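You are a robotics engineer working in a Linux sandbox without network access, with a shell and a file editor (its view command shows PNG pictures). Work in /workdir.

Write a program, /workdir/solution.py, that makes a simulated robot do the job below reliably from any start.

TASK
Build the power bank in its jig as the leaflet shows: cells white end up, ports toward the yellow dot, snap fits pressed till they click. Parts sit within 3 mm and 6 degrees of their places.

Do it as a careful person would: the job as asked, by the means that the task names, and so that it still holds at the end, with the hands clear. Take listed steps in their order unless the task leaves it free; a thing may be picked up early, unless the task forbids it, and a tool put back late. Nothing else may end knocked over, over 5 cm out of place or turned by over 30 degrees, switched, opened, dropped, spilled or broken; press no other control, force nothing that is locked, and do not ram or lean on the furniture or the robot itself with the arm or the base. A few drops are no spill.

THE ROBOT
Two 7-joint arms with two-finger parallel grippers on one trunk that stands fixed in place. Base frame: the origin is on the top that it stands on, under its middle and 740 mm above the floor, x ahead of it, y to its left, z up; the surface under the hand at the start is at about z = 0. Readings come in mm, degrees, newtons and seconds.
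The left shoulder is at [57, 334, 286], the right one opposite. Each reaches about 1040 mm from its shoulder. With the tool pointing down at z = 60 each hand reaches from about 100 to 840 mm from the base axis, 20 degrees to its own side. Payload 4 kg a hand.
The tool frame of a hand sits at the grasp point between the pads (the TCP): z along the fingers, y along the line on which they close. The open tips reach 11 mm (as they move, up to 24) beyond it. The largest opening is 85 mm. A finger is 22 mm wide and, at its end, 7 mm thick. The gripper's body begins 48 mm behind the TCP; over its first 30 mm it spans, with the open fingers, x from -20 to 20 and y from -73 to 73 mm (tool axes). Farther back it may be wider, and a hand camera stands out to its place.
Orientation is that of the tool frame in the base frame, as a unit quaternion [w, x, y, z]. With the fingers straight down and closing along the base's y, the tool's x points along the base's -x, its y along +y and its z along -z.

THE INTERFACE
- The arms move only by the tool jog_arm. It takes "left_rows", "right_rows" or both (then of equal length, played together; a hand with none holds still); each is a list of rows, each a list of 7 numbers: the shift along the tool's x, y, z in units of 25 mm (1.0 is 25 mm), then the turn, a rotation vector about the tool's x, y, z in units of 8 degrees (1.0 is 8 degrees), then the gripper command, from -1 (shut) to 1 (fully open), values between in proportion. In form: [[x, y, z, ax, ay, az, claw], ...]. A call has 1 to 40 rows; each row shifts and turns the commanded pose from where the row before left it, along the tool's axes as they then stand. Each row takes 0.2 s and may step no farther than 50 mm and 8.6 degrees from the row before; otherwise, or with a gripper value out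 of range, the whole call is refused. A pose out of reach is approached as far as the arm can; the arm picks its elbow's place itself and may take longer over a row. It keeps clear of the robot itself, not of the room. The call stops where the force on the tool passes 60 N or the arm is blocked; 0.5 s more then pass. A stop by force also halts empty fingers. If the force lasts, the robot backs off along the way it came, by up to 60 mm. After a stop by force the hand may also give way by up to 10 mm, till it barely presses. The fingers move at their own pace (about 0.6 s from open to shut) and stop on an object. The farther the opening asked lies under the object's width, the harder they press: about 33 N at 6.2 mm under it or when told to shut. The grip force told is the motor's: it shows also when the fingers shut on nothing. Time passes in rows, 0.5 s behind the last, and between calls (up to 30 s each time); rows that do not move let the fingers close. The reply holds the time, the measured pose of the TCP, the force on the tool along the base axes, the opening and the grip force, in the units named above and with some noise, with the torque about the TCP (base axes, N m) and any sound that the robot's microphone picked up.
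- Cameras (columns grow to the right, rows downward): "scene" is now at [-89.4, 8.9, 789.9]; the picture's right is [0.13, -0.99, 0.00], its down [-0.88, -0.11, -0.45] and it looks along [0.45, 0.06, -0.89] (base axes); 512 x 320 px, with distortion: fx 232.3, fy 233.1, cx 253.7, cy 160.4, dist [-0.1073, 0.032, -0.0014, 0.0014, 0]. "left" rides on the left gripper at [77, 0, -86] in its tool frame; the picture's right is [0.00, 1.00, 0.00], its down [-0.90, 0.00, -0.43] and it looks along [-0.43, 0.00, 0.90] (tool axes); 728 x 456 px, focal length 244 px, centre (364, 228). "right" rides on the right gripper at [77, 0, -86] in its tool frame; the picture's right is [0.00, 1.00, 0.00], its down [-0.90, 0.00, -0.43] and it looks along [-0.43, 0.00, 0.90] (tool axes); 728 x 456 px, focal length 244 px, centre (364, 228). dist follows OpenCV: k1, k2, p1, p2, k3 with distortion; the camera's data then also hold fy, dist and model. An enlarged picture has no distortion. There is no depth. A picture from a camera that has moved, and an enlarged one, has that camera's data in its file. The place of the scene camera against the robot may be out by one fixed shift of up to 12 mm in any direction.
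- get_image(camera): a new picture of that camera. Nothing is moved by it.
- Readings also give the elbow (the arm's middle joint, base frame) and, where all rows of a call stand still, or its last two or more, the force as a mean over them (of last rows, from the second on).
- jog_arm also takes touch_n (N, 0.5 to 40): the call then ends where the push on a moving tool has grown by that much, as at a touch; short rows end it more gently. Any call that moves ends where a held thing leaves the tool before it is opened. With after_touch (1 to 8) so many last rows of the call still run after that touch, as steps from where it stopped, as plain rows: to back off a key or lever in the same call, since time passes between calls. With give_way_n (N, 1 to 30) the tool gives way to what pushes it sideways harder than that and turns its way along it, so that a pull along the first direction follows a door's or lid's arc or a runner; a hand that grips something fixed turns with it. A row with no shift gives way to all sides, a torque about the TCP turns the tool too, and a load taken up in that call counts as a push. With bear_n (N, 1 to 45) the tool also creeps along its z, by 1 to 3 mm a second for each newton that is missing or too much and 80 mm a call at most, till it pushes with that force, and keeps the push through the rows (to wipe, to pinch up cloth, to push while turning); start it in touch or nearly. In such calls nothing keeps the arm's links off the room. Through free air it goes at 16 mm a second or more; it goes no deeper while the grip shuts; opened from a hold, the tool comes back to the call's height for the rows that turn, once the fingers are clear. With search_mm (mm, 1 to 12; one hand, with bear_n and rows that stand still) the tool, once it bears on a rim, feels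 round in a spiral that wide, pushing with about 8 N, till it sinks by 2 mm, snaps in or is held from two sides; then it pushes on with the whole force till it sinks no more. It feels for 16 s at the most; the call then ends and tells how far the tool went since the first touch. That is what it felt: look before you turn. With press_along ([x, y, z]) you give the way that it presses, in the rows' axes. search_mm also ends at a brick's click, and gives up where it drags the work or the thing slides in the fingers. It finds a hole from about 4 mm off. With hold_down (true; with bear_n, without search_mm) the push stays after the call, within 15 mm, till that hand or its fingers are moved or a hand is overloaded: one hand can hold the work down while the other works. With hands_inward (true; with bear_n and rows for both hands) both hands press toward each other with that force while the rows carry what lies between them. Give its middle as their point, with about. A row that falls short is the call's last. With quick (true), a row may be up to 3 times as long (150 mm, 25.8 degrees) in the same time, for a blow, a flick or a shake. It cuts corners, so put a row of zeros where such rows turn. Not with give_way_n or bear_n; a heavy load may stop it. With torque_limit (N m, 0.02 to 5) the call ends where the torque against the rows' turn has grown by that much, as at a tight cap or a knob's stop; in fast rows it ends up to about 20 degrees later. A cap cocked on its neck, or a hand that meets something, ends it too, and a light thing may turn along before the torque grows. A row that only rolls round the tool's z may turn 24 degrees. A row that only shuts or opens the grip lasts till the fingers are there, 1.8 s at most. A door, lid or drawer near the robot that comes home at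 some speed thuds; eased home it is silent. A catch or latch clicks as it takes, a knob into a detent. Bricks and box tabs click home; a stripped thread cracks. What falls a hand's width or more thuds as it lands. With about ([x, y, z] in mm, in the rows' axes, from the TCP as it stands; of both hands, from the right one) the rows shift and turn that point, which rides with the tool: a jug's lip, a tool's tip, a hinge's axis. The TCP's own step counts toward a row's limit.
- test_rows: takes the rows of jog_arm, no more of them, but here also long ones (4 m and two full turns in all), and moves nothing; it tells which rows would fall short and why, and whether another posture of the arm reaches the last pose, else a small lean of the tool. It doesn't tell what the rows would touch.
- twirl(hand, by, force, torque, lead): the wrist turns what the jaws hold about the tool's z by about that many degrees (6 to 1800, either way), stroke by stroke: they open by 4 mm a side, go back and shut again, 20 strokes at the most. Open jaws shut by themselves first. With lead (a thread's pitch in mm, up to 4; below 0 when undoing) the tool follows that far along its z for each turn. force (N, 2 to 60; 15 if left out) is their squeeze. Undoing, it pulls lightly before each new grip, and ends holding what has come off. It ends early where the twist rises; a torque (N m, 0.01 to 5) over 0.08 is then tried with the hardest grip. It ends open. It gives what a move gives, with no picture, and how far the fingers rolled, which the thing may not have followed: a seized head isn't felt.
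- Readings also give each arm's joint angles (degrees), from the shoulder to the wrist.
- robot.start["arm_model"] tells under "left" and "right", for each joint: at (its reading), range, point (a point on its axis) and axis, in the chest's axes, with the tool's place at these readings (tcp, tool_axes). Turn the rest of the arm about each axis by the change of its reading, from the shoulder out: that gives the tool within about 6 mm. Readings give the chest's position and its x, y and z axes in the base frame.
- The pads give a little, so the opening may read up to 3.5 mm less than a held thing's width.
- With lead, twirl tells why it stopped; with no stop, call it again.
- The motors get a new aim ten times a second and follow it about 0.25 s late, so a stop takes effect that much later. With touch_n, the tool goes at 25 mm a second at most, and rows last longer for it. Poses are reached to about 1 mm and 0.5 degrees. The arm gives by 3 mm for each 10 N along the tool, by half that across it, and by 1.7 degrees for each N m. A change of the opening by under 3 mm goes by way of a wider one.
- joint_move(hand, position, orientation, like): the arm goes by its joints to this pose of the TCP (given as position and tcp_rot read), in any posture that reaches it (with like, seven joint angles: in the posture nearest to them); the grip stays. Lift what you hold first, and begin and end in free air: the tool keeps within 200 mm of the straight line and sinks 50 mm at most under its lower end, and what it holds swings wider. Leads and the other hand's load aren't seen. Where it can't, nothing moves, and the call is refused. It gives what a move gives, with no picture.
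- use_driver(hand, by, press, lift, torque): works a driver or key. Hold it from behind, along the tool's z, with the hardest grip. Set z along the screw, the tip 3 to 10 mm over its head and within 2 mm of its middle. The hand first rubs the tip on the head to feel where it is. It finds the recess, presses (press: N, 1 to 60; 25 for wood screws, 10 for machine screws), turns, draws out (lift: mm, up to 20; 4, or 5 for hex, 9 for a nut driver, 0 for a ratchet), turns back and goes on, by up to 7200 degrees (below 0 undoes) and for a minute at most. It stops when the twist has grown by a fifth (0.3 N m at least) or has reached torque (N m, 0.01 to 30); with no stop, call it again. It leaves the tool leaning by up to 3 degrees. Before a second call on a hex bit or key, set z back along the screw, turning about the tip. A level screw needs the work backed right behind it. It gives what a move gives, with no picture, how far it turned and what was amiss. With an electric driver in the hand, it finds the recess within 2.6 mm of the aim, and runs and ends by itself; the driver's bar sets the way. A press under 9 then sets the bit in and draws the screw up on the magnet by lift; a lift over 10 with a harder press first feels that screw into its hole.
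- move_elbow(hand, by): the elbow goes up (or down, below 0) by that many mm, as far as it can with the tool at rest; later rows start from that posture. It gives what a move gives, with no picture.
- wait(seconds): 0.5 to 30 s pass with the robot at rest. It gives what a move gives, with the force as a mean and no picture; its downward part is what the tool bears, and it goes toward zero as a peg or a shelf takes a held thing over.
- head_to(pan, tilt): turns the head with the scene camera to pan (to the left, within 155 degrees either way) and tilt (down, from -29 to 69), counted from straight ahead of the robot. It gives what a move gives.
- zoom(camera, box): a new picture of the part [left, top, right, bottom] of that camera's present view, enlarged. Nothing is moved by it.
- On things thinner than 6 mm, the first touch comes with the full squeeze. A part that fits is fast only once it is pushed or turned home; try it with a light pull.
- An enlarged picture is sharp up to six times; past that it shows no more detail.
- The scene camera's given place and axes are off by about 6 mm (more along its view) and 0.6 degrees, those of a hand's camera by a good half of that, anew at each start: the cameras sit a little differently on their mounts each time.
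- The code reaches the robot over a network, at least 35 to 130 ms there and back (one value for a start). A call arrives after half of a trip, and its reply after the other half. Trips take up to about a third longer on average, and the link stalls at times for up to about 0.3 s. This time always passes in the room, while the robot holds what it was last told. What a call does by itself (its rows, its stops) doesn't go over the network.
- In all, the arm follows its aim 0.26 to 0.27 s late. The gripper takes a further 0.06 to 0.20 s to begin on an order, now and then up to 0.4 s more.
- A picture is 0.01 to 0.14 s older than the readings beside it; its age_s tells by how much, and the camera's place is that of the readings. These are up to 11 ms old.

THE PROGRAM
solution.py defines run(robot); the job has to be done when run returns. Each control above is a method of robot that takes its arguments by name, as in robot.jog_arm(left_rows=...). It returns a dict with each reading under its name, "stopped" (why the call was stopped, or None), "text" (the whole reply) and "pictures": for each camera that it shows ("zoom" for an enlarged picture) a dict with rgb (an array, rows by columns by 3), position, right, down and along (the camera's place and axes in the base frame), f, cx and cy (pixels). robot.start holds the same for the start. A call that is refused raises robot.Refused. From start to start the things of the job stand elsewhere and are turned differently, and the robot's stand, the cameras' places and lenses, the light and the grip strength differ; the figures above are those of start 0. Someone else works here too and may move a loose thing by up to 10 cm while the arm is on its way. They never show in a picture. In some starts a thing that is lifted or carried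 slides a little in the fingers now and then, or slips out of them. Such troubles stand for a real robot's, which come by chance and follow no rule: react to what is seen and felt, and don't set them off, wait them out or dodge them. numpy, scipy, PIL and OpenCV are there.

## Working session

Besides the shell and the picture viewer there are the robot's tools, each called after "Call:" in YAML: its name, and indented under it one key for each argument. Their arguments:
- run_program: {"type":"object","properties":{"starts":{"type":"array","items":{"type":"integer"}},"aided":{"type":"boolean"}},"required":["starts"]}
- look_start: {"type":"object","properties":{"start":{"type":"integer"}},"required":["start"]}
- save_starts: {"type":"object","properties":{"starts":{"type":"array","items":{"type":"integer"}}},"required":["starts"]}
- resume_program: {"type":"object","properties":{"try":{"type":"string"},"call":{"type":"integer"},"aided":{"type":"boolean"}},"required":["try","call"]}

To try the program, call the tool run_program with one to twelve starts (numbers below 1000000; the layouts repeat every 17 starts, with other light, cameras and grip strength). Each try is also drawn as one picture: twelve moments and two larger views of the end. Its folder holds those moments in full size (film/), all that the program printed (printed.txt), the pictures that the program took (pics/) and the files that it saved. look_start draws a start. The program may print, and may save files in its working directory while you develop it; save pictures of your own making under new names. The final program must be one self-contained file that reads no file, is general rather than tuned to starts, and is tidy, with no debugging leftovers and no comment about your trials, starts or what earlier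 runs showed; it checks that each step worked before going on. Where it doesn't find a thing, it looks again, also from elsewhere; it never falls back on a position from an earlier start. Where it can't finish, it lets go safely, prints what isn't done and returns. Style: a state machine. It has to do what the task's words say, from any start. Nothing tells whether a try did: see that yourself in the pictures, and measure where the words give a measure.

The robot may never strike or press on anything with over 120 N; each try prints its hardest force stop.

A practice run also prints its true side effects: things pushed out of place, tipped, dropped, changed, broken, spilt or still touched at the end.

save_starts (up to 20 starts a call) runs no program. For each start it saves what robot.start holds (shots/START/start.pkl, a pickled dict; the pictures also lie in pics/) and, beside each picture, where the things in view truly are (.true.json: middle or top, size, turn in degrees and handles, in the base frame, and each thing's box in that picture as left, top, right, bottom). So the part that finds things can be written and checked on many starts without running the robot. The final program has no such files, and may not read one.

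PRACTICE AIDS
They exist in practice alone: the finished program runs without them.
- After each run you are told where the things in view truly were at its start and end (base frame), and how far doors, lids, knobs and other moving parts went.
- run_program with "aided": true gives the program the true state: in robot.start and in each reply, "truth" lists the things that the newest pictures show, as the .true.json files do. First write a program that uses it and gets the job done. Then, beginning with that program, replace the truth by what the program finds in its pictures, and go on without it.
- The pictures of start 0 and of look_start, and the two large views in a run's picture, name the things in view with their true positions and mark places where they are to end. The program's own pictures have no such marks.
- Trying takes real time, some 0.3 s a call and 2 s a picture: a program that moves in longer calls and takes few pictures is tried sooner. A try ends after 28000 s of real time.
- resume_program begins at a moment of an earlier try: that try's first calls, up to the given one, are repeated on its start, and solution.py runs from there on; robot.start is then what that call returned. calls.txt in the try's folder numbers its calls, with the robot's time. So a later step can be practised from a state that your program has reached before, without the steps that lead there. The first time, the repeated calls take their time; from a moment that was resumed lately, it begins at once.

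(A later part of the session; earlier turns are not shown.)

```bash
cd /workdir; cat src/g_arm.py; cat src/a_head.py
```

```text
# ------------------------------------------------------------------ the arms

class Trouble(Exception):
    """A step did not go as planned."""


@dataclass
class Way:
    """Straight up to the first of the poses, along them by the joints, and straight down to the goal."""
    poses: list
    goal: np.ndarray
    then: tuple                # poses that must be in reach from the goal


def corner_angle(a, b, opposite):
    """The angle between the sides a and b of a triangle."""
    return np.degrees(np.arccos(np.clip((a * a + b * b - opposite * opposite) / (2 * a * b), -1, 1)))


class Arm:
    """One arm.  aim is the pose it has been told to hold, now the pose it reads.

    Its elbow is kept straight over the line from shoulder to wrist, and so clear of the walls.
    Its wrist is kept bent, always the same way, so that a small move of the tool is a small one of the joints.
    """
    INNER_REACH, OUTER_REACH = 262.0, 722.0
    UPPER_ARM, FOREARM, WRIST_LENGTH, JOINT_OFFSET = 421.0, 314.0, 309.0, 11.8
    WRIST_RANGES = (-150, 14, -167), (150, 112, 167)

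    def __init__(self, robot, side, readings, sounds):
        self.robot, self.side, self.readings, self.sounds = robot, side, readings, sounds
        self.sign = 1 if side == "left" else -1
        self.senses = np.array([-self.sign, 1, self.sign, 1, self.sign, 1, self.sign])
        self.shoulder = np.array(readings["chest position"]) + (60, 330 * self.sign, 0)
        self.aim = self.now
        self.opening = min(85.0, self.width)
        self.mount_error = np.zeros(6)
        self.mat_hue = None

    def reading(self, name):
        return np.array(self.readings[f"{self.side}_{name}"], float)

    @property
    def now(self):
        w, x, y, z = self.reading("tcp_rot")
        return pose(self.reading("position"), Rotation.from_quat([x, y, z, w]).as_matrix())

    @property
    def width(self):
        return float(self.reading("gripper_width"))

    @property
    def joints(self):
        return self.reading("joint angles")

    def call(self, control, **arguments):
        try:
            reply = getattr(self.robot, control)(**arguments)
        except self.robot.Refused as refusal:
            raise Trouble(f"{control} was refused: {refusal}") from None
        if "left_position" in reply:
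            self.readings.update(reply)
        self.sounds += re.findall("snap|pop", str(reply.get("heard")))
        return reply

    # Where the arm can go

    def tool_at(self, posture):
        """The pose of the tool at these joint angles."""
        a, b, c, d, e, f, g = posture * self.senses
        aside = self.sign * self.JOINT_OFFSET
        return (pose(self.shoulder) @ turn("z", a) @ turn("y", b) @ shift(0, aside, self.UPPER_ARM)
                @ turn("z", c) @ turn("y", d) @ shift(0, -aside, self.FOREARM)
                @ turn("z", e) @ turn("y", f) @ shift(z=self.WRIST_LENGTH) @ turn("z", g + 180))

    def wrist(self, T):
        """Where the wrist is from the shoulder."""
        return T[:3, 3] - self.WRIST_LENGTH * T[:3, 2] - self.shoulder

    def folding(self, wrist):
        """How far the upper arm leans and the elbow bends to put the wrist at a place."""
        reach = np.linalg.norm(wrist)
        lean = np.degrees(np.arccos(wrist[2] / reach)) - corner_angle(self.UPPER_ARM, reach, self.FOREARM)
        return np.array([lean, 180 - corner_angle(self.UPPER_ARM, self.FOREARM, reach)])

    def posture(self, T):
        """The joint angles at a pose; None if it is out of reach."""
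        wrist = self.wrist(T)
        if not self.INNER_REACH <= np.linalg.norm(wrist) <= self.OUTER_REACH:
            return None
        swing, (lean, bend) = heading(wrist), self.folding(wrist)
        if lean < -20 or lean + bend > 184:      # the elbow would stand out behind the shoulder or past the wrist
            return None
        hand = turn("y", -lean - bend) @ turn("z", -swing) @ T
        roll, pitch = heading(hand[:3, 2]), np.degrees(np.arccos(np.clip(hand[2, 2], -1, 1)))
        spin = heading((turn("y", -pitch) @ turn("z", -roll) @ hand)[:3, 0])
        angles = wrap(self.senses * (swing, lean, 0, bend, roll, pitch, spin + 180))
        return angles if np.array_equal(np.clip(angles[4:], *self.WRIST_RANGES), angles[4:]) else None

    def reaches(self, *poses):
        """Whether the arm can go through these poses without unwinding a joint."""
        last = self.posture(poses[0])
        for T in poses[1:]:
            angles = None if last is None else self.posture(T)
            last = None if angles is None or max(abs(angles - last)) > 70 else angles
        return last is not None

    def strain(self, T):
        """How awkward a pose is."""
        angles = self.posture(T)
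        if angles is None:
            return np.inf
        wrist = self.wrist(T)
        x, y, _ = wrist + self.shoulder
        across = max(-self.sign * T[1, 3] - 60, 0)
        near_trunk = max(np.interp(self.sign * y, (-330, -80, 120, 330), (320, 170, 170, -40)) - x, 0)
        return (0.1 * (abs(np.linalg.norm(wrist) - 490) + abs(angles[4]) + abs(angles[6] - 20))
                + 0.25 * across + 2 * near_trunk)

    def course(self, first, last, pull):
        """The poses on a move by the joints from one posture to another, drawn in toward the shoulder midway."""
        count = int(max(gap(self.tool_at(first), self.tool_at(last))[0] / 25, max(abs(last - first)) / 7)) + 3
        poses = []
        for angles, share in zip(np.linspace(first, last, count), abs(np.sin(np.linspace(0, np.pi, count))) ** 0.7):
            wrist = self.wrist(self.tool_at(angles))
            radius = np.linalg.norm(wrist[:2])
            kept = max(1 - pull * share / radius, min((self.INNER_REACH + 25) / radius, 1))
            lean, bend = self.folding(wrist * (kept, kept, 1)) - self.folding(wrist)
            poses.append(self.tool_at(angles + (0, lean, 0, bend, 0, -(lean + bend) * np.cos(np.radians(angles[4])), 0)))
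        return poses

    def legs(self, poses, first):
        """The few of these poses between which moves by the joints keep to them all, from a posture on; or None."""
        last = self.posture(poses[-1])
        if first is None or last is None:
            return None
        wanted = poses if len(poses) > 2 else [poses[0], blend(*poses, 0.5), poses[1]]
        between = np.linspace(first, last, len(wanted))
        strays = []
        for T, actual in zip(wanted[1:-1], map(self.tool_at, between[1:-1])):
            x, y, z = actual[:3, 3] - T[:3, 3]
            strays.append(max(np.hypot(x, y), -1.5 * z, z / 4, 2 * gap(T, actual)[1]))
        if max(strays) < (6 if len(poses) > 2 else 12):
            return poses[-1:]
        if len(poses) == 2:
            return None
        k = 1 + np.argmax(strays)
        before, after = self.legs(poses[:k + 1], first), self.legs(poses[k:], self.posture(poses[k]))
        return before and after and before + after

    def rows(self, poses, stride=45.0, swing=8.3):
        rows, last = [], self.aim
        for goal in poses:
            distance, angle = gap(last, goal)
            count = int(max(distance / stride, angle / swing)) + 1
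            for T in [blend(last, goal, (k + 1) / count) for k in range(count)]:
                step = inv(last) @ T
                rows.append([*(step[:3, 3] / 25).tolist(), *(rotvec(step) / 8).tolist(), self.claw])
                last = T
        return rows

    def can_follow(self, poses):
        """Asks the robot whether it reaches all of these poses in turn."""
        rows = self.rows(poses, stride=400, swing=60)
        return "every row is in reach" in self.call("test_rows", **{f"{self.side}_rows": rows})["text"]

    # Moving

    @property
    def claw(self):
        return float(np.clip(self.opening / 42.5 - 1, -1, 1))

    def jog(self, rows, **options):
        return self.call("jog_arm", **{f"{self.side}_rows": rows}, **options)

    def follow(self, poses, stride=45.0):
        """Goes through poses in free air."""
        rows = self.rows(poses, stride)
        for k in range(0, len(rows), 40):
            stopped = self.jog(rows[k:k + 40])["stopped"]
            if stopped:
                self.lose_aim()
                raise Trouble(stopped)
        self.aim = poses[-1]
        distance, angle = gap(self.aim, self.now)
        if distance > 10 or angle > 3.5:
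            self.lose_aim()
            raise Trouble(f"the {self.side} arm fell short by {distance:.0f} mm and {angle:.0f} degrees")

    def lose_aim(self):
        self.aim = self.now

    def settle(self, T, tolerance=0.9):
        """Goes straight to a pose close by.  If the tool ends off it, it is told the pose outright."""
        if max(gap(self.aim, T)) > 0.05:
            self.follow([T], 25)
        distance, angle = gap(T, self.now)
        if distance > tolerance or angle > 0.6 * tolerance:
            self.aim_at(T)

    def aim_at(self, T, posture=None):
        """Goes by the joints to a pose told outright, where rows tell only steps from the pose told before."""
        x, y, z, w = Rotation.from_matrix(T[:3, :3]).as_quat()
        like = self.joints if posture is None else posture
        stopped = self.call("joint_move", hand=self.side, position=T[:3, 3].tolist(), orientation=[w, x, y, z],
                            like=like.tolist())["stopped"]
        if stopped:
            self.lose_aim()
            raise Trouble(stopped)
        self.aim = T

    def go(self, way):
        if gap(self.aim, way.poses[0])[0] > 1 or abs(self.width - self.opening) > 2:
            self.follow(way.poses[:1])
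        for T in self.legs(way.poses, self.joints) or way.poses[not self.reaches(way.poses[0]):]:
            self.aim_at(T, self.posture(T))
        if way.then and not self.can_follow([way.goal, *way.then]):
            raise Trouble(f"the {self.side} arm cannot go on from here")
        self.settle(way.goal, 2.5)
        self.raise_elbow()

    def fly(self, goal):
        """A move high over everything, for as long as the bench is not known."""
        if self.reaches(goal):
            self.raise_elbow()
            self.aim_at(goal, self.posture(goal))

    def raise_elbow(self):
        """Brings the elbow back over the line from shoulder to wrist if it has swung out."""
        out = self.wrist(self.now)
        if abs(np.cross(out, self.reading("elbow") - self.shoulder)[2]) > 90 * np.linalg.norm(out[:2]):
            self.call("move_elbow", hand=self.side, by=300)

    def rise(self, height, stride=12.0):
        self.follow([shift(z=height) @ self.aim], stride)

    def lift(self, height):
        """Rises unless something holds the hand back.  Tells whether it came free."""
        return not self.feel(shift(z=height) @ self.aim, 8, 5)

    def feel(self, goal, force, stride=4.0):
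        """Goes straight toward goal till the push has grown by force.  Tells whether it has."""
        start = self.aim
        stopped = self.jog(self.rows([goal], max(stride, gap(start, goal)[0] / 38)), touch_n=force)["stopped"]
        if not stopped:
            self.aim = goal
        elif "as much as was asked" in stopped:
            way = goal[:3, 3] - start[:3, 3]
            self.aim = blend(start, goal, (self.now[:3, 3] - start[:3, 3]) @ way / (way @ way))
        else:
            self.lose_aim()
            raise Trouble(stopped)
        return bool(stopped)

    def bear(self, force, seconds=1.4, lift=0.0):
        """Pushes along the tool, giving way sideways, and eases off.  Tells the height reached."""
        self.jog([[0] * 6 + [self.claw]] * min(int(seconds / 0.2), 40), bear_n=force, give_way_n=1)
        reached = self.now
        self.aim_at(shift(z=lift) @ reached)
        return reached[2, 3]

    def set_fingers(self, opening):
        self.opening = opening
        self.jog([[0] * 6 + [self.claw]] * 2)

    def rest(self, seconds=0.5):
        self.call("wait", seconds=seconds)

    # Looking

    def look(self, points=None, margin=10.0, box=None):
        """An enlarged picture that holds these points with a margin, or else that box."""
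        self.rest()
        if box is None:
            local = apply(inv(self.now @ CAMERA_MOUNT @ twist(self.mount_error)), points)
            depth = np.maximum(local[:, 2:], 30)
            pixels = local[:, :2] / depth * CAMERA_F + np.divide(CAMERA_SIZE, 2)
            pad = margin / depth * CAMERA_F
            low, high = (pixels - pad).min(0), (pixels + pad).max(0)
            half = np.clip(max((high - low) / CAMERA_SIZE), 1 / 6, 1) * np.divide(CAMERA_SIZE, 2)
            middle = np.clip((low + high) / 2, half, CAMERA_SIZE - half)
            box = [*(middle - half), *(middle + half)]
        picture = self.call("zoom", camera=self.side, box=[float(v) for v in box])["pictures"]["zoom"]
        return self.view_of(picture)

    def view_of(self, picture):
        return View(picture, self.reading("position"), self.width, self.mount_error, self.mat_hue)


"""Builds the power bank in its jig, step by step as the leaflet shows.

Lengths are in mm, angles in degrees, forces in N.  A pose is a 4 x 4 matrix.
"""
import re
from copy import copy
from dataclasses import dataclass, replace
from enum import Enum
from functools import cached_property
from heapq import heappop, heappush
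from itertools import count, cycle, islice, product
from operator import attrgetter, itemgetter

import cv2
import numpy as np
from scipy import ndimage
from scipy.optimize import least_squares
from scipy.spatial import cKDTree
from scipy.spatial.transform import Rotation


# ------------------------------------------------------------------ geometry

def pose(position=(0, 0, 0), axes=None):
    T = np.eye(4)
    T[:3, 3] = position
    if axes is not None:
        T[:3, :3] = axes
    return T


def shift(x=0.0, y=0.0, z=0.0):
    return pose((x, y, z))


def turn(axis, degrees):
    return twist([0, 0, 0, *(degrees * (axis == name) for name in "xyz")])


def twist(step):
    """The pose of a shift and a rotation vector in degrees."""
    return pose(step[:3], cv2.Rodrigues(np.radians(np.asarray(step[3:], float)))[0])


def inv(T):
    return pose(-T[:3, :3].T @ T[:3, 3], T[:3, :3].T)


def apply(T, points):
    return np.asarray(points, float) @ T[:3, :3].T + T[:3, 3]


def rotvec(T):
    return Rotation.from_matrix(T[:3, :3]).as_rotvec(degrees=True)


def gap(A, B):
    """Distance and angle between two poses."""
    D = inv(A) @ B
    return np.linalg.norm(D[:3, 3]), np.linalg.norm(rotvec(D))


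def blend(A, B, t):
    D = inv(A) @ B
    return A @ twist(t * np.r_[D[:3, 3], rotvec(D)])


def spread(T, steps, frame):
    """T moved by each of many twists, given in frame."""
    steps = np.asarray(steps, float)
    moves = np.tile(np.eye(4), (len(steps), 1, 1))
    moves[:, :3, 3] = steps[:, :3]
    moves[:, :3, :3] = Rotation.from_rotvec(steps[:, 3:], degrees=True).as_matrix()
    return frame @ moves @ (inv(frame) @ T)


def around(span, step):
    """Values from -span to span, zero first."""
    return sorted(np.arange(-span, span + step / 2, step), key=abs)


def heading(vector):
    return np.degrees(np.arctan2(vector[1], vector[0]))


def wrap(degrees):
    return (degrees + 180) % 360 - 180


def flat(x, y, z, yaw):
    return shift(x, y, z) @ turn("z", yaw)


def tool_down(x, y, z, yaw):
    """The tool pointing down, its camera looking toward the heading yaw."""
    return flat(x, y, z, yaw) @ turn("y", 180)


def tool_yaw(T):
    return heading(T[:3, 1]) - 90
```

```bash
cd /workdir; cat src/c_models.py; cat dev/build.sh dev/log.py dev/exp.py
```

```text
# ------------------------------------------------------------------ shapes

class Prism:
    """An upright prism with rounded corners; a hole is only its rims."""

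    def __init__(self, length, width, z0, z1, x=0.0, y=0.0, r=0.0, hole=False, rims=(0, 1), bevel=0.0):
        self.z, self.hole, self.rims = (z0, z1), hole, rims
        self.rim_heights = (z0 + bevel, z1 - bevel)
        self.middle, self.half = np.array([x, y]), np.array([length, width]) / 2
        points, normals = [], []
        core = self.half - r
        signs = np.array([(1, 1), (-1, 1), (-1, -1), (1, -1)])
        spacing = 2.5 if length > 40 else 1.2
        for k in range(4):
            for angle in (np.arange(r * 1.3 // 1) + 0.5) / max(r * 1.3 // 1, 1) if r > 1.6 else ():
                normal = np.array([np.cos((k + angle) * np.pi / 2), np.sin((k + angle) * np.pi / 2)])
                points.append(signs[k] * core + r * normal)
                normals.append(normal)
            a, b = signs[k] * core, signs[(k + 1) % 4] * core
            normal = (signs[k] + signs[(k + 1) % 4]) / 2
            count = int(np.linalg.norm(b - a) / spacing)
            for t in (np.arange(count) + 0.5) / max(count, 1):
                points.append(a + t * (b - a) + r * normal)
                normals.append(normal)
        self.outline = np.reshape(points, (-1, 2)) + self.middle
        self.normals = np.reshape(normals, (-1, 2))
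        angles = np.arange(16) * np.pi / 8 if r > 1.6 else np.arange(4) * np.pi / 2
        sides = np.c_[np.cos(angles), np.sin(angles)]
        self.core, self.r = signs * core + self.middle, r
        self.planes = np.r_[np.c_[sides, 0 * angles], [[0, 0, 1], [0, 0, -1]]]
        self.offsets = np.r_[(sides @ self.core.T).max(1) + r, z1 - bevel, -z0 - bevel]
        ring = (self.core[:, None] + r * sides).reshape(-1, 2)
        ring = cv2.convexHull(ring.astype(np.float32))[:, 0] if r > 1.6 else signs * self.half + self.middle
        self.corners = np.array([(*p, z) for z in self.z for p in ring])

    def surface(self):
        """Points on its sides and its top, a few mm apart."""
        ring = np.r_[self.outline[::2], self.corners[:, :2]]
        heights = np.linspace(*self.z, int((self.z[1] - self.z[0]) / 12) + 2)
        across = [np.linspace(-h, h, int(h / 4) + 3)[1:-1] for h in self.half - 0.3 * self.r]
        inner = list(product(*across)) + self.middle
        return np.array([(*p, z) for z in heights for p in ring] + [(*p, self.z[1]) for p in inner])

    def edges(self, eye):
        """Points and directions of the edges that face the eye."""
        facing = ((eye[:2] - self.outline) * self.normals).sum(1) > 0
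        along = np.c_[-self.normals[:, 1], self.normals[:, 0], np.zeros(len(facing))]
        points, directions = [np.zeros((0, 3))], [np.zeros((0, 3))]
        for rim in self.rims:
            seen = (eye[2] > self.z[1] if rim else eye[2] < self.z[0]) | (facing & (not self.hole))
            points.append(np.c_[self.outline, np.full(len(seen), self.rim_heights[rim])][seen])
            directions.append(along[seen])
        heights = np.arange(self.z[0] + 1.5, self.z[1] - 1, 1.5)
        if not self.hole and len(heights):
            for corner in self._tangent_corners(eye):
                points.append(np.c_[np.tile(corner, (len(heights), 1)), heights])
                directions.append(np.tile([0.0, 0, 1], (len(heights), 1)))
        return np.concatenate(points), np.concatenate(directions)

    def _tangent_corners(self, eye):
        away = self.core - eye[:2]
        distance = np.linalg.norm(away, axis=1)
        if np.all(abs(eye[:2] - self.middle) < self.half + 1):
            return []
        base = heading(self.middle - eye[:2])
        found = []
        for side in (1, -1):
            angles = side * wrap(heading(away.T) - base) + np.degrees(np.arcsin(np.minimum(self.r / distance, 1)))
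            k = angles.argmax()
            normal = np.radians(base + side * (angles[k] + 90))
            found.append(self.core[k] + self.r * np.array([np.cos(normal), np.sin(normal)]))
        return found

    def hides(self, points, eye, margin):
        """Which points lie behind the prism, grown by margin, as seen from the eye."""
        start = points @ self.planes.T - self.offsets - margin
        slope = (eye - points) @ self.planes.T
        t = -start / np.where(abs(slope) < 1e-9, 1e-9, slope)
        enter = np.where(slope < -1e-9, t, 0).max(1)
        leave = np.where(slope < -1e-9, 1, t).min(1)
        return np.maximum(enter, 0) < leave


def disc(diameter, z0, z1, x=0.0, y=0.0, **options):
    return Prism(diameter, diameter, z0, z1, x, y, diameter / 2, **options)


class Easel:
    """A sheet that leans back from its foot at x = 0."""
    hole, width, height, lean, depth = False, 420.0, 265.0, 0.52, 195.0

    def __init__(self):
        section = [(0, 0), (self.lean * self.height, self.height), (self.depth, self.height), (self.depth, 0)]
        self.corners = np.array([(x, y, z) for x, z in section for y in (-self.width / 2, self.width / 2)])

    def surface(self):
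        heights, half = np.linspace(0, self.height, 34), self.width / 2
        return np.array([(self.lean * z, y, z) for z in heights for y in np.linspace(-half, half, 36)]
                        + [(x, y, z) for z in heights[::2] for y in (-half, half)
                           for x in np.arange(self.lean * z, self.depth, 14)])


UPRIGHT, OVERTURNED, ON_END = np.eye(4), turn("x", 180), turn("y", 90)
ON_SIDE = turn("x", 90)
ROLLED = (OVERTURNED, ON_SIDE, inv(ON_SIDE))
ON_PEGS = (turn("x", 159), turn("x", -159))


@dataclass(eq=False)
class Kind:
    """A kind of thing.  Its origin is the middle of its underside, x points to the ports."""
    name: str
    colours: tuple
    prisms: list
    symmetry: int = 180        # the turn after which it looks the same; 0 if it is round
    glossy: bool = False       # whether it may mirror the mat or the light
    spots: tuple = ()          # (x, y, z, colours) on its top or underside: what tells it from a like thing
    tumbled: tuple = ()        # the ways it can lie other than upright
    grip: tuple = ()           # x, height of the finger tips and width where it is held
    press: tuple = ()          # x, height and opening of the finger tips that press it, and their force
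    snaps: bool = False
    seat: float = 0.0          # height of its underside over the jig's plate when built in
    entry: float = 0.0         # how far over its seat it first meets what it goes on
    places: tuple = (0.0,)     # where along the jig it belongs

    def __post_init__(self):
        self.solids = [p for p in self.prisms if not p.hole]
        self.corners = np.concatenate([p.corners for p in self.solids])
        self.surface = np.concatenate([p.surface() for p in self.solids])
        self.size = np.ptp(self.corners, axis=0)
        self.middle = np.array([0, 0, self.size[2] / 2])
        self.long, self.small = self.size[0] > 40, self.size.max() < 40

    def lengthwise(self, T):
        """The direction along which a thing of this kind lies at pose T."""
        return T[:3, 0 if self.long or abs(T[2, 2]) > 0.7 else 2]

    def resembles(self, other):
        return bool(set(self.colours) & set(other.colours))


PITCH = 20.4
POCKETS = tuple(PITCH * (k - 2.5) for k in range(6))
PORTS, SWITCH, LAMP = (42.0, 20.0), -8.0, -40.0
PLATE_TOP = 12.0
GROUND, PALE = ("mat", "shadow"), ("white", "steel")
DARK = tuple(colour for colour in COLOURS if colour != "white")

JIG = Kind("jig", ("slate", "steel", "white"), [
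    Prism(182, 68, 0, PLATE_TOP, r=3),
    disc(10, PLATE_TOP, PLATE_TOP, 60, 27, hole=True),
    *[disc(6, PLATE_TOP, 12.6, x, y, hole=True) for x in (-84, 84) for y in (-26, 26)],
    *[Prism(10, 40, PLATE_TOP, 17, x, r=1) for x in (-70.5, 70.5)],
    *[Prism(20, 5.5, PLATE_TOP, 16, x, y, r=1) for x in (-55.5, 55.5) for y in (-17.2, 17.2)],
], symmetry=360, spots=((60, 27, PLATE_TOP, ("yellow",)),))

LEAFLET = Kind("leaflet", PALE, [Easel()], symmetry=360)
PILLAR = Kind("pillar of the robot", PALE, [disc(110, 0, 330)], symmetry=0)
PILLARS = ((57, 334), (57, -334), (-15, 0))
CELL_RACK = Kind("cell rack", ("wood", "orange"), [Prism(200, 36, 0, 22, r=3)])
STOPPER_STAND = Kind("stopper stand", ("wood", "orange"), [Prism(76, 28, 0, 10, r=3)])
BOARD_REST = Kind("board rest", ("slate",), [Prism(106, 28, 0, 3), *[Prism(8, 28, 3, 12, x) for x in (-49, 49)]])

BOTTOM_CAP = Kind("bottom cap", PALE, [
    Prism(129.6, 27.9, 0, 7, r=3), Prism(125.2, 22.9, 7, 10, r=1),
    *[disc(5, 10, 14, x, rims=(0,)) for x in (-41, 41)],
], spots=tuple((x, 0, z, ("white",)) for x in (-20, -8, 8, 20) for z in (0, 10)), tumbled=ON_PEGS + ROLLED,
    grip=(0, 1.5, 28), press=(0, 10, 0, 24), snaps=True, entry=5)

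BLACK_HOLDER = Kind("black cell holder", ("black",), [
    Prism(125, 22.9, 0, 25, r=2), *[disc(19.9, 25, 25, x, hole=True, rims=(1,)) for x in POCKETS],
], tumbled=ROLLED, grip=(0, 3, 22.9), press=(0, 25, 8, 18), snaps=True, seat=10.2, entry=4)

CELL = Kind("cell", ("purple",), [
    disc(18.3, 0, 65, bevel=1.2), disc(13.2, 65, 65, hole=True, rims=(1,)), disc(7.4, 65, 66, rims=(1,)),
], symmetry=0, spots=tuple((x, y, 65, ("white",)) for x, y in ((5.2, 0), (-5.2, 0), (0, 5.2), (0, -5.2))),
    tumbled=(OVERTURNED, ON_END), grip=(0, 30, 18.3), seat=15, entry=20, places=POCKETS)

RED_HOLDER = Kind("red cell holder", ("red",), [
    Prism(124.5, 23, 0, 14, r=1), *[disc(3.3, 14, 18.5, x, rims=(0,)) for x in (-56, 56)],
    *[disc(20, 0, 0, x, hole=True, rims=(0,)) for x in POCKETS],
], tumbled=ON_PEGS + ROLLED, grip=(0, 2, 23), press=(0, 14, 0, 20), seat=71.1, entry=10)

BOARD = Kind("charge board", ("green", "teal"), [
    Prism(121.9, 20.9, 0, 1.6), *[Prism(14.3, 7, 1.6, 13, x) for x in PORTS],
    Prism(8, 8, 1.6, 5.6, SWITCH), Prism(8, 8, 1.6, 5.6, -21, r=1), disc(8, 1.6, 5.6, LAMP),
    *[disc(4.3, 0, 1.6, x, hole=True) for x in (-56, 56)],
], symmetry=360, glossy=True, spots=((LAMP, 0, 5, ("yellow",)),), tumbled=(turn("x", 132), turn("x", -132)),
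    grip=(31, 4, 7), press=(20, 13, 0, 12), snaps=True, seat=85.2, entry=4.5)

REFLECTOR = Kind("torch reflector", PALE + ("black",), [
    disc(14.8, 0, 11), disc(11.5, 11, 11, hole=True, rims=(1,)), disc(8.4, 0, 0, hole=True, rims=(0,)),
], symmetry=0, glossy=True, tumbled=(OVERTURNED, ON_END),
    spots=tuple((x, y, z, PALE) for x, y in ((6, 0), (-6, 0), (0, 6), (0, -6)) for z in (0, 11)),
    grip=(0, 2, 14.8), press=(0, 11, 0, 10), snaps=True, seat=86.8, entry=4, places=(LAMP,))

SLEEVE = Kind("sleeve", ("teal",), [
    Prism(129.6, 27.7, 0, 92, r=3), Prism(126.4, 24, 0, 92, r=1, hole=True),
], tumbled=(ON_SIDE,), grip=(0, 56, 28), press=(0, 92, 19, 20), snaps=True, seat=7.2, entry=91)

TOP_CAP = Kind("top cap", PALE, [
    Prism(129.6, 27.9, 3, 10, r=3.5), Prism(125, 23, 0, 3, r=1), Prism(120.6, 18.8, 0, 0, hole=True, rims=(0,)),
    *[Prism(12.5, 4.6, 0, 10, x, hole=True) for x in PORTS],
    disc(12.4, 10, 10, SWITCH, hole=True, rims=(1,)), disc(16.4, 10, 10, LAMP, hole=True, rims=(1,)),
], symmetry=360, tumbled=ROLLED,
    spots=tuple((x, y, z, colours) for z in (0, 10) for x, y, colours in
                ((20, 0, DARK), (42, 0, DARK), (LAMP, 0, DARK), (-21, 0, ("white",)), (42, 6, ("white",)))),
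    grip=(0, 4, 27.9), press=(6, 10, 0, 24), snaps=True, seat=96.1, entry=3)

LENS = Kind("torch lens", ("yellow",), [disc(15.9, 0, 9, bevel=0.9)], symmetry=0, tumbled=(ON_END,),
            grip=(0, 4.8, 15.9), press=(0, 9, 0, 12), snaps=True, seat=101.9, entry=4.2, places=(LAMP,))

BUTTON = Kind("button", ("orange",), [disc(11.9, 0, 9, bevel=0.9)], symmetry=0, tumbled=(ON_END,),
              grip=(0, 4.8, 11.9), press=(0, 9, 0, 12), snaps=True, seat=101.9, entry=4.2, places=(SWITCH,))

STOPPER = Kind("dust stopper", ("black",), [
    Prism(15.8, 9.1, 6, 14, r=1, bevel=0.9), Prism(12, 4.2, 0, 6, r=0.5),
], tumbled=(OVERTURNED, ON_SIDE, ON_END),
    grip=(0, 7, 9.1), press=(0, 14, 0, 20), snaps=True, seat=100.1, entry=6, places=PORTS)

LEAFLET_STEPS = (BOTTOM_CAP, BLACK_HOLDER, CELL, RED_HOLDER, BOARD, REFLECTOR, SLEEVE, TOP_CAP,
                 LENS, BUTTON, STOPPER)
LATE_PARTS = LEAFLET_STEPS[3:]
HOUSING = (BOTTOM_CAP, SLEEVE, TOP_CAP)      # all later parts rest on these
POWER_BANK = Kind("power bank", (), [Prism(130, 28, 0, 106), Prism(100, 16, 106, 114)])
DULL_PARTS = (REFLECTOR, STOPPER)      # a patch of shadow may be taken for one of these
FIXTURES = (CELL_RACK, STOPPER_STAND, BOARD_REST)

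# Things that may hide others come first; those that look alike go together.
SEARCH_ORDER = ((CELL_RACK,), (CELL,), (SLEEVE,), (BOARD,), (RED_HOLDER,), (BLACK_HOLDER,), (TOP_CAP, BOTTOM_CAP),
                (STOPPER_STAND,), (BOARD_REST,), (LENS,), (BUTTON,), DULL_PARTS)


@dataclass(eq=False)
class Thing:
    kind: Kind
    pose: np.ndarray
    score: float = 1.0         # how well the pictures bear it out
    examined: bool = False     # whether its pose was measured from close by, or given to it by the hand

    @property
    def middle(self):
        return apply(self.pose, self.kind.middle)

    @property
    def corners(self):
        return apply(self.pose, self.kind.corners)

    @property
    def surface(self):
        return apply(self.pose, self.kind.surface)

    @property
    def level(self):
        return max(self.corners[:, 2].min(), 0.0)

    @property
    def top(self):
        return self.corners[:, 2].max()

    @property
    def upright(self):
        return self.pose[2, 2] > 0.9

    def distance_to(self, other):
        """The gap between two things as seen from above; a mm or two where one lies over the other."""
        return float(cKDTree(other.surface[:, :2]).query(self.surface[:, :2])[0].min())

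    def hidden_share(self, eye, others):
        """The share of it that taller things hide from an eye."""
        corners, hidden = self.corners, False
        for other in others:
            if other.kind is not LEAFLET and other.top > corners[:, 2].max() + 10:
                points, local_eye = apply(inv(other.pose), corners), apply(inv(other.pose), eye)
                hidden = hidden | other.kind.solids[0].hides(points, local_eye, 1.0)
        return float(np.mean(hidden))

    def overlaps(self, other):
        """Whether two sightings are so near that they must be of one thing."""
        reach = 12 if self.upright and other.upright else 0.4 * self.kind.size.max() + 6
        offset = apply(inv(self.pose), other.middle) - self.kind.middle
        if self.kind.long:
            return abs(offset[0]) < 0.7 * self.kind.size[0] and np.linalg.norm(offset[1:]) < 20
        return np.linalg.norm(offset[:2] if self.upright else offset) < reach


def finger_reach(opening):
    """How far the finger tips stand out past the TCP."""
    return float(np.interp(opening, [0, 9, 17, 25, 35, 42, 64, 85],
                           [23.8, 24.4, 24.4, 24.0, 23.3, 22.1, 17.9, 10.8]))


def hand_boxes(opening):
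    """The hand in its tool frame, as rows of x0, x1, y0, y1, z0, z1."""
    tip, y = finger_reach(opening), opening / 2
    finger = [(-11, 11, y, y + 7, tip - 38, tip), (-11, 11, y, y + 14, tip - 42, tip - 6.5),
              (-16, 16, y, y + 20, tip - 46, tip - 35), (-18, 18, y, y + 33, -60, tip - 40),
              (-20, 20, min(y, 12), min(y + 45, 73), -60, tip - 58)]
    body = [(-20, 20, -73, 73, -100, -48), (-40, 40, -42, 42, -220, -98), (-57, -20, -16, 16, -125, -83),
            (60, 101, -15, 15, -130, -82), (30, 82, -48, 48, -180, -134), (-52, 52, -52, 52, -360, -220)]
    return np.array(finger + [(a, b, -d, -c, e, f) for a, b, c, d, e, f in finger] + body, float)


def hand_prisms(opening):
    """What of the hand its own camera sees."""
    return [Prism(b - a, d - c, e, f, (a + b) / 2, (c + d) / 2)
            for a, b, c, d, e, f in hand_boxes(opening)[:11]]


#!/bin/bash
cd /workdir; cat src/[a-y]_*.py "$@" > solution.py; python3 -m py_compile solution.py


# ---- development only
import pickle, time as _time, zlib, traceback
np.set_printoptions(precision=2, suppress=True, linewidth=200)
LOG = open('log.txt', 'w'); VIEWS = []; CUR = {}
def L(*a): print(*a, file=LOG, flush=True)
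_print = print
def print(*a, **k):
    _print(*a, **k)
    if 'file' not in k: _print('   PRINT', *a, file=LOG, flush=True)
def _wrap(owner, name, after):
    old = owner[name] if isinstance(owner, dict) else getattr(owner, name)
    def new(*a, **k):
        t = _time.time(); r = old(*a, **k); after(r, _time.time() - t, *a, **k); return r
    if isinstance(owner, dict): owner[name] = new
    else: setattr(owner, name, new)
def _th(t): return '%s %s yaw %.1f tilt %.1f lvl %.1f s %.2f' % (t.kind.name, t.middle.round(1), heading(t.kind.lengthwise(t.pose)), np.degrees(np.arccos(np.clip(t.pose[2, 2], -1, 1))), t.level, t.score)
def _call(r, dt, arm, control, **k):
    CUR['n'] = CUR.get('n', 0) + 1
    if r.get('truth'): CUR['truth'] = r['truth']
    if control == 'test_rows':
        if 'every row is in reach' not in r['text']: L('     #%d test_rows' % CUR['n'], arm.side, r['text'][:230].replace('\n', ' '))
        return
    opts = {a: b for a, b in k.items() if a in ('touch_n', 'bear_n', 'give_way_n', 'search_mm')}
    if control in ('jog_arm', 'joint_move', 'move_elbow') or r.get('heard'):
        rows = k.get(arm.side + '_rows', [])
        L('     #%d %.1f %s %s n=%d' % (CUR['n'], r.get('time', 0), arm.side[0], control[:5], len(rows)), opts or '', arm.now[:3, 3], 'w %.1f' % arm.width, 'F', arm.reading('force'), ('HEARD ' + str(r['heard'])) if r.get('heard') else '', (r['stopped'] or '')[:200], ('E', arm.reading('elbow').round().tolist(), arm.reading('joint angles').round().tolist()) if control == 'move_elbow' or r['stopped'] and not opts else ('Q', arm.joints.round().astype(int).tolist()) if control == 'joint_move' else '')
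    if r.get('time', 0) > CUR.get('cap', 2200): raise SystemError('dev time cap')
_wrap(Arm, 'call', _call)
_c2 = Arm.call
def _call2(arm, control, **k):
    try: return _c2(arm, control, **k)
    except Trouble as t:
        L('     REFUSED', control, arm.side, 'at', arm.now[:3, 3], arm.joints.round().tolist(), {a: np.round(b, 2).tolist() for a, b in k.items() if a in ('position', 'orientation', 'like')}, t); raise
Arm.call = _call2
def _view(r, dt, arm, picture):
    r.n = len(VIEWS)
    VIEWS.append(dict(side=arm.side, pic={**picture, 'rgb': cv2.imencode('.png', picture['rgb'])[1]}, tcp=arm.reading('position'), w=arm.width, err=arm.mount_error, hue=arm.mat_hue, state=CUR.get('state'), call=CUR.get('n'), truth=CUR.get('truth')))
    L('     view', r.n)
_wrap(Arm, 'view_of', _view)
CASES = []
def _dump(things): return [(t.kind.name, t.pose, t.score, t.examined) for t in things]
def _true(r):
    tr = sorted([t for t in CUR.get('truth') or [] if r.kind.name.split()[-2 if r.kind.name[-3:] in ('cap', 'der') else -1] in t['name'] and r.kind.name.split()[-1] in t['name']], key=lambda t: np.linalg.norm(t['centre'] - r.middle))[:1]
    return ''.join('TRUE %s yaw %s tilt %s' % (t['centre'], t.get('yaw'), t.get('tilt')) for t in tr)
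def _measure(r, dt, thing, views, others, fallen=False):
    CASES.append(('measure', [v.n for v in views], _dump([thing]), _dump(others), _dump([r]), fallen)); L('   measure case', len(CASES) - 1, _th(thing), '->', _th(r), '%.1fs' % dt, _true(r))
_wrap(globals(), 'measure', _measure)
def _held(r, dt, kind, held, view):
    tr = [t for t in CUR.get('truth') or [] if kind.name.split()[-1] in t['name'] and np.linalg.norm(t['centre'] - apply(view.tool @ r.pose, kind.middle)) < 19]
    for t in tr: L('   truly off', apply(inv(view.tool), t['centre']) - apply(r.pose, kind.middle), 'from grip', apply(inv(view.tool), t['centre']) - apply(held, kind.middle), 'tilt', t.get('tilt'))
    CASES.append(('held', [view.n], kind.name, held, r.pose)); D = inv(shift(z=16)) @ r.pose @ inv(held) @ shift(z=16)
    L('   held case', len(CASES) - 1, kind.name, 'moved', D[:3, 3], rotvec(D), 'support %.2f n %d %.1fs' % (r.support, r.count, dt))
_wrap(globals(), 'measure_held', _held)
_wrap(globals(), 'calibrate', lambda r, dt, *a: L('   calibrate', r[0][:3, 3], heading(r[0][:3, 0]), list(r[1].values()), r[2:], '%.1fs' % dt))
def _update(r, dt, bench, view, *a):
    new = [t for t in bench.loose if t not in CUR.get('loose', [])]; gone = [t for t in CUR.get('loose', []) if t not in bench.loose]
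    CUR['loose'] = list(bench.loose); CASES.append(('update', [view.n], _dump(bench.others()), len(bench.built), [k.name for k in bench.fallen]))
    L('   update %.1fs' % dt, a[1:] or '', ''.join('\n      + ' + _th(t) + (' ' + _true(t) if t.kind in bench.fallen else '') for t in new), ''.join('\n      - ' + _th(t) for t in gone))
_wrap(Bench, 'update', _update)
def _state(name):
    old = getattr(Builder, name)
    def new(self):
        CUR['state'] = name
        if self.bench: CUR['loose'] = list(self.bench.loose)
        L('%s %s t=%.0f real=%.0f cpu=%.0f' % (name.upper(), '%s@%d' % (self.kind.name, len(self.steps)) if self.steps else '', self.arms[0].readings['time'], _time.time() - CUR['t0'], _time.process_time()))
        r = old(self); g = self.grasp
        if name == 'choose' and g and r in (State.EXAMINE, State.TAKE):
            L('   grasp', g.arm.side, _th(g.thing), 'tool', g.tool[:3, 3], 'yaw %.0f lean %.0f open %.0f w %.1f detours %d cost %.0f' % (tool_yaw(g.tool), np.degrees(np.arcsin(g.tool[2, 0])), g.opening, g.width, g.detours, g.cost))
        if name == 'carry' and self.seat is not None: L('   goal', self.seat[:3, 3], 'tool z %.2f' % (self.seat @ inv(self.held))[2, 3])
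        if name == 'press': L('   press home z %.2f' % (PLATE_TOP + self.bench.excess + self.kind.seat + self.kind.press[1] + finger_reach(self.kind.press[2])), self.sounds)
        return r
    setattr(Builder, name, new)
for _s in State:
    if _s is not State.DONE: _state(_s.value)
def run(robot):
    CUR['t0'] = _time.time(); CUR['truth'] = robot.start.get('truth')
    if 'prepare' in globals(): prepare(robot)
    try: Builder(robot).run()
    except SystemError: print('dev time cap')
    except Exception: L(traceback.format_exc()); raise
    finally: pickle.dump((VIEWS, CASES), open('data.pkl', 'wb'))


def run(robot):
    np.set_printoptions(precision=2, suppress=True, linewidth=200)
    sounds = []
    arm = Arm(robot, "right", dict(robot.start), sounds)
    old = arm.call
    def call(c, **k):
        r = old(c, **k)
        print(c, {a: b for a, b in k.items() if a in ('touch_n', 'bear_n')}, arm.now[:3, 3], 'w', arm.width, 'F', arm.reading('force'), 'M', arm.reading('moment'), r.get('heard'), (r.get('stopped') or '')[:40])
        if r.get('heard'): print('   TEXT', [l for l in r['text'].split('\n') if 'heard' in l.lower() or 'pop' in l or 'snap' in l])
        return r
    arm.call = call
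    plate = flat(380.05, -169.95, 12, 90.05)
    def near(x, z): return min((plate @ tool_down(x, 0, z, yaw) for yaw in (0, 180)), key=lambda T: gap(arm.aim, T)[1])
    def pull(h, force=6):
        print('PULL', h)
        arm.set_fingers(42)
        grip = near(0, 96.1 + 4.5 + finger_reach(27.9))
        arm.settle(shift(z=10) @ grip); arm.settle(grip); arm.set_fingers(0); arm.rest(0.6)
        stopped = arm.feel(shift(z=h) @ grip, force, 0.4); arm.rest(0.6)
        print('   held back' if stopped else '   came free')
        if stopped: arm.settle(grip)
        else: arm.feel(shift(z=-1) @ grip, 3, 0.8)
        arm.set_fingers(38); arm.rise(13)
    def press(force):
        print('PRESS', force)
        home = near(6, 106.1 + finger_reach(0)); arm.set_fingers(0)
        arm.settle(shift(z=6) @ home); arm.feel(shift(z=-3) @ home, 2, 0.6); print('   felt', arm.now[2, 3] - home[2, 3])
        print('   proud', arm.bear(force, lift=7) - home[2, 3])
    def truth(tag):
        r = robot.get_image(camera="scene"); t = list(r.get('truth') or [])
        r = robot.get_image(camera="right"); t += list(r.get('truth') or [])
        print('TRUTH', tag, sorted({(x['name'], tuple(x['centre']), x.get('yaw'), x.get('tilt')) for x in t if x['name'].split()[-1] in ('cap', 'sleeve', 'board', 'reflector')}))
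    arm.set_fingers(42)
    grip = near(0, 99.2 - 18 + finger_reach(27.9))
    arm.settle(shift(z=30) @ grip); arm.settle(grip); arm.set_fingers(0); arm.rest(0.6)
    def snapped(): return sounds.count('snap') > sounds.count('pop')
    def resnap():
        for h in (0, 3, 8, 25):
            print('RESNAP', h)
            arm.settle(grip)
            if h: arm.feel(shift(z=h) @ grip, 6, 2); arm.feel(shift(z=-4) @ grip, 3, 1.3)
            if not snapped(): arm.bear(12)
            if not snapped(): arm.bear(24)
            if snapped(): return True
    for name, way, steps in (('x', (1, 0, 0), 14), ('y', (0, 1, 0), 14), ('z', (0, 0, 1), 14), ('-x', (-1, 0, 0), 14)):
        if not resnap(): break
        arm.set_fingers(37); arm.aim_at(grip); arm.set_fingers(0); arm.rest(0.6)
        print('LOAD', name)
        for k in range(1, steps):
            T = shift(*np.array(way) * (0.6 if name != 'z' else 1.0) * k) @ grip
            arm.jog(arm.rows([T]) + [[0] * 6 + [arm.claw]] * 3); arm.aim = T
            if not snapped(): break
        arm.aim_at(shift(z=1.5) @ grip)
    arm.set_fingers(38); arm.rise(40)
```

```bash
cd /workdir; cat src/f_bench.py; ls runs | tail -40; ls runs/029_start112 runs/032*
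```

```text
# ------------------------------------------------------------------ what is known of the bench

def distance_to_boxes(points, boxes):
    """How near points come to boxes, given as rows of x0, x1, y0, y1, z0, z1; 18 mm at most."""
    low, high, points = boxes[:, ::2].T, boxes[:, 1::2].T, points.T
    for axis in (2, 0, 1):
        points = points[:, (points[axis] > low[axis].min() - 18) & (points[axis] < high[axis].max() + 18)]
    squares = sum(np.maximum(abs(p - (a + b)[:, None] / 2) - (b - a)[:, None] / 2, 0) ** 2
                  for p, a, b in zip(points, low, high))
    return float(np.sqrt(squares.min(initial=18.0 ** 2)))


def box_corners(boxes):
    return np.array([corner for box in boxes for corner in product(box[:2], box[2:4], box[4:])])


def box_points(boxes):
    """Points all through boxes, 10 mm apart at most."""
    axes = [[np.linspace(a, b, int((b - a) / 10) + 2) for a, b in box.reshape(3, 2)] for box in boxes]
    return np.concatenate([np.stack(np.meshgrid(*lines), -1).reshape(-1, 3) for lines in axes])


def bounding_box(points):
    return np.c_[points.min(0), points.max(0)].reshape(1, 6)


class Bench:
    """The jig, the parts built into it, the loose things around it and the walls."""
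    GRID, FINE_GRID, EXTENT, RANGE = 10, 4, (1100, 1800), 570

    def __init__(self, jig, views):
        self.jig = jig
        self.plate = jig.pose @ shift(z=PLATE_TOP)
        self.fixed = [jig, find_leaflet(views, jig.pose), *[Thing(PILLAR, shift(x, y)) for x, y in PILLARS]]
        self.finished = Thing(POWER_BANK, self.plate)
        self.built, self.loose = [], []
        self.excess = 0.0          # how much higher than planned the housing has come to stand
        self.rejected = []         # sightings that a closer look did not bear out
        self.fallen = set()        # the kinds of which a part has left the fingers
        self.origin = np.array([-100.0, self.plate[1, 3] - self.EXTENT[1] / 2])
        self.extent = self._mat_extent(views)
        self.walls = self._walls()
        for view in views:
            self.update(view)

    # The room

    def _places(self, grid):
        return np.moveaxis(np.mgrid[:self.EXTENT[0]:grid, :self.EXTENT[1]:grid], 0, -1) + self.origin

    def _cells(self, places, grid):
        cells = np.clip(np.round((places[..., :2] - self.origin) / grid), 0, np.divide(self.EXTENT, grid) - 1)
        return tuple(np.moveaxis(cells.astype(int), -1, 0))

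    def _mat_extent(self, views):
        """How far the mat goes ahead, to the right and to the left."""
        places = self._places(self.GRID)
        points = np.dstack([places, np.zeros(places.shape[:2])])
        floor = np.zeros(places.shape[:2], bool)
        for view in views:
            pixels = view.project(points)
            u, v = np.moveaxis(np.clip(pixels, 0, view.size - 1).astype(int), -1, 0)
            floor |= view.inside(pixels) & (view.mask(*GROUND) | claim(self.jig, view))[v, u]
        floor = ndimage.binary_opening(floor, np.ones((3, 3)))
        regions, _ = ndimage.label(ndimage.binary_closing(floor, np.ones((3, 3)), iterations=4))
        x, y = np.moveaxis(places, -1, 0)
        off_mat = regions != regions[self._cells(self.plate[:3, 3], self.GRID)]
        ends = [np.ma.array(way, mask=off_mat).max(axis).compressed() for way, axis in ((x, 0), (-y, 1), (y, 1))]
        return np.array([np.percentile(values, 70) for values in ends]) * (1, -1, 1)

    def _walls(self):
        """Points on the robot's pillars and over the mat's edges, which count as walls except on the robot's side."""
        ahead, right, left = self.extent
        outline = [(ahead, y) for y in np.arange(right, left, self.GRID)]
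        outline += product(np.arange(0, ahead, self.GRID), (right, left))
        outline += [point + place for place in PILLARS for point in PILLAR.solids[0].outline[::6]]
        return np.array([(x, y, z) for x, y in outline for z in range(0, 700, 25)])

    def has_floor(self, place):
        ahead, right, left = self.extent
        return 0 < place[0] < ahead - 15 and right + 15 < place[1] < left - 15

    def holds(self, place):
        """Whether a part of the kit may be at a place."""
        return self.has_floor(place) and np.linalg.norm(place[:2] - self.plate[:2, 3]) < self.RANGE

    def obstacles(self, but=None, things=None):
        """Points on the walls and on all things, or on these, but one."""
        return np.concatenate([self.walls] + [thing.surface for thing in things or self.others() if thing is not but])

    def skyline(self, obstacles, margin):
        """A function that tells how high points must be to pass over the obstacles within a margin of them."""
        grid = self.FINE_GRID
        unknown = abs(self._places(grid)[..., 1] - self.plate[1, 3]) > self.RANGE + 90
        heights = np.float32(300 * unknown)
        np.maximum.at(heights, self._cells(obstacles, grid), obstacles[:, 2] + 14)
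        heights = cv2.dilate(heights, cv2.getStructuringElement(cv2.MORPH_ELLIPSE, (margin // grid * 2 + 1,) * 2))
        return lambda points: heights[self._cells(points, grid)]

    def headroom(self, place):
        """How high a load passes over a place: above the parts that may have been moved there or are not yet found."""
        tops = [thing.top for thing in self.loose
                if np.linalg.norm(thing.corners[:, :2] - place[:2], axis=1).min() < 160]
        tops += [kind.size[2] for kind in LEAFLET_STEPS if len(self.parts(kind)) < len(self.open_places(kind))]
        return 12 + max([16] + tops)

    # What lies where

    def update(self, view):
        """Forgets what a view shows to be gone and adds what is new in it."""
        for thing in list(self.loose):
            bare = bare_share(thing, view) or 0.0
            if bare > 0.8:
                self.loose.remove(thing)
            elif bare > 0.35:
                thing.score = min(thing.score, 0.7)
        for kind in filter(self.open_places, [kind for kind in LEAFLET_STEPS if kind in self.fallen]):
            self._look_on_jig(kind, view)
        taken = claims(self.fixed + self.built + [thing for thing in self._sure() if thing.kind not in DULL_PARTS], view)
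        for kinds in filter(None, [tuple(filter(self.open_places, kinds)) for kinds in SEARCH_ORDER]):
            dull = kinds[0] in DULL_PARTS
            found = find_things(view, taken | claims(self._sure() if dull else [], view), self.holds, kinds, 0.0)
            taken |= claims(found, view)
            for new in found:
                if not dull or not self._within(JIG, new.middle):
                    self._note(new)
        likely = self.likely_parts()
        self.loose = [thing for thing in self.loose if thing in likely or thing.score > 0.7
                      or thing.kind in FIXTURES and thing is self.parts(thing.kind)[0]]

    def _look_on_jig(self, kind, view):
        """Looks for a fallen part on top of what is built, and on the jig's plate."""
        alike = np.zeros_like(view.hand_mask)
        for thing in self.built:
            alike &= ~view.covered(thing.kind.solids, thing.pose)
            if kind.resembles(thing.kind):
                alike |= claim(thing, view)
        due = next(filter(self.open_places, LEAFLET_STEPS))
        for base, level, taken in ((POWER_BANK, PLATE_TOP + due.seat + due.entry, alike),
                                   (JIG, PLATE_TOP, claims(self.fixed + self.built, view))):
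            taken = taken | claims(self._sure(), view)
            for new in find_things(view, taken, lambda place: self._within(base, place), (kind,), level):
                self._note(new)

    def _sure(self):
        return [thing for thing in self.loose if thing.score > 0.72 or thing.level >= PLATE_TOP - 0.1]

    def _within(self, base, place):
        return np.all(abs(apply(inv(self.plate), place)[:2]) < base.size[:2] / 2 + 2)

    def _note(self, new):
        """Takes a sighting in, unless there is a better one of that thing or it has twice come to nothing."""
        group = next(kinds for kinds in SEARCH_ORDER if new.kind in kinds)
        twins = [thing for thing in self.loose if thing.kind in group and thing.overlaps(new)]
        refuted = sum(thing.kind is new.kind and thing.overlaps(new) for thing in self.rejected) > 1
        if not refuted and all(new.score > thing.score for thing in twins):
            self.loose = [thing for thing in self.loose if thing not in twins] + [new]

    def forget(self, thing):
        self.loose = [other for other in self.loose if other is not thing]

    def reject(self, thing):
        self.forget(thing)
        self.rejected.append(thing)

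    def build_in(self, kind):
        self.built.append(Thing(kind, self.seat(kind)))
        self.loose = [thing for thing in self.loose if self.open_places(thing.kind)]
        self.rejected.clear()

    def parts(self, kind):
        """The loose things of a kind, the surest first."""
        return sorted((thing for thing in self.loose if thing.kind is kind), key=attrgetter("score"), reverse=True)

    def likely_parts(self):
        """Of each kind of part the surest sightings, as many as are still to be built in."""
        return [thing for kind in LEAFLET_STEPS for thing in self.parts(kind)[:len(self.open_places(kind))]]

    def others(self, thing=None):
        return [other for other in self.fixed + self.built + self.loose if other is not thing]

    def open_places(self, kind):
        """The places along the jig that still lack a part of a kind."""
        return kind.places[sum(thing.kind is kind for thing in self.built):]

    def seat(self, kind):
        """The pose of a part in the next place for its kind."""
        return self.plate @ shift(self.open_places(kind)[0], 0, kind.seat + self.excess)

    def is_seated(self, thing):
        kind, off = thing.kind, inv(self.seat(thing.kind)) @ thing.pose
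        turned = abs(wrap(heading(off[:3, 0]) * 360 / kind.symmetry)) * kind.symmetry / 360 if kind.symmetry else 0
        return np.linalg.norm(apply(off, kind.middle) - kind.middle) < 3.5 and off[2, 2] > 0.997 and turned < 4

    def seats(self, kind, held):
        """The poses that a part may have in the next place.  A round one is turned so that the fingers close across."""
        yaws = range(0, 360, kind.symmetry) if kind.symmetry else np.array([0, 180]) - tool_yaw(inv(held))
        return [self.seat(kind) @ turn("z", yaw) for yaw in yaws]

    def loose_parts(self, T, boxes, but=None):
        """The loose parts that reach into boxes at pose T."""
        return [thing for thing in self.likely_parts()
                if thing is not but and distance_to_boxes(apply(inv(T), thing.surface), boxes) < 1.5]

    def in_the_way(self, kind):
        """The loose parts that would keep a part, or the hand with it, from its place."""
        x, tips, width = kind.grip
        tool = self.seat(kind) @ tool_down(x, 0, tips + finger_reach(width), 0)
        return (self.loose_parts(self.plate, np.array([[-70, 70, -18, 18, -12, 130]]))
                + self.loose_parts(tool, hand_boxes(width + 10)[:11]))

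    def lying_on(self, thing):
        """The loose parts that would be thrown off if a thing were lifted."""
        inside = bounding_box(thing.kind.corners) + (4, -4, 4, -4, 0, 10)
        return [other for other in self.loose_parts(thing.pose, inside, thing)
                if other.middle[2] > thing.middle[2] - 1 and other.kind.long]


023_start55
023_start56
023_start61
023_start62
024_start52
025_start68
025_start69
025_start70
025_start71
025_start75
025_start77
025_start78
025_start80
026_start87
026_start88
026_start89
026_start90
026_start91
026_start95
027_start89
028_start100
028_start101
028_start102
028_start103
028_start104
028_start105
028_start106
028_start107
029_start108
029_start109
029_start110
029_start111
029_start112
029_start113
029_start114
029_start115
029_start116
030_start112
031_start112
032_start112
runs/029_start112:
calls.txt
data.pkl
film.png
log.txt
printed.txt
solution.py

runs/032_start112:
calls.txt
film.png
printed.txt
solution.py
```

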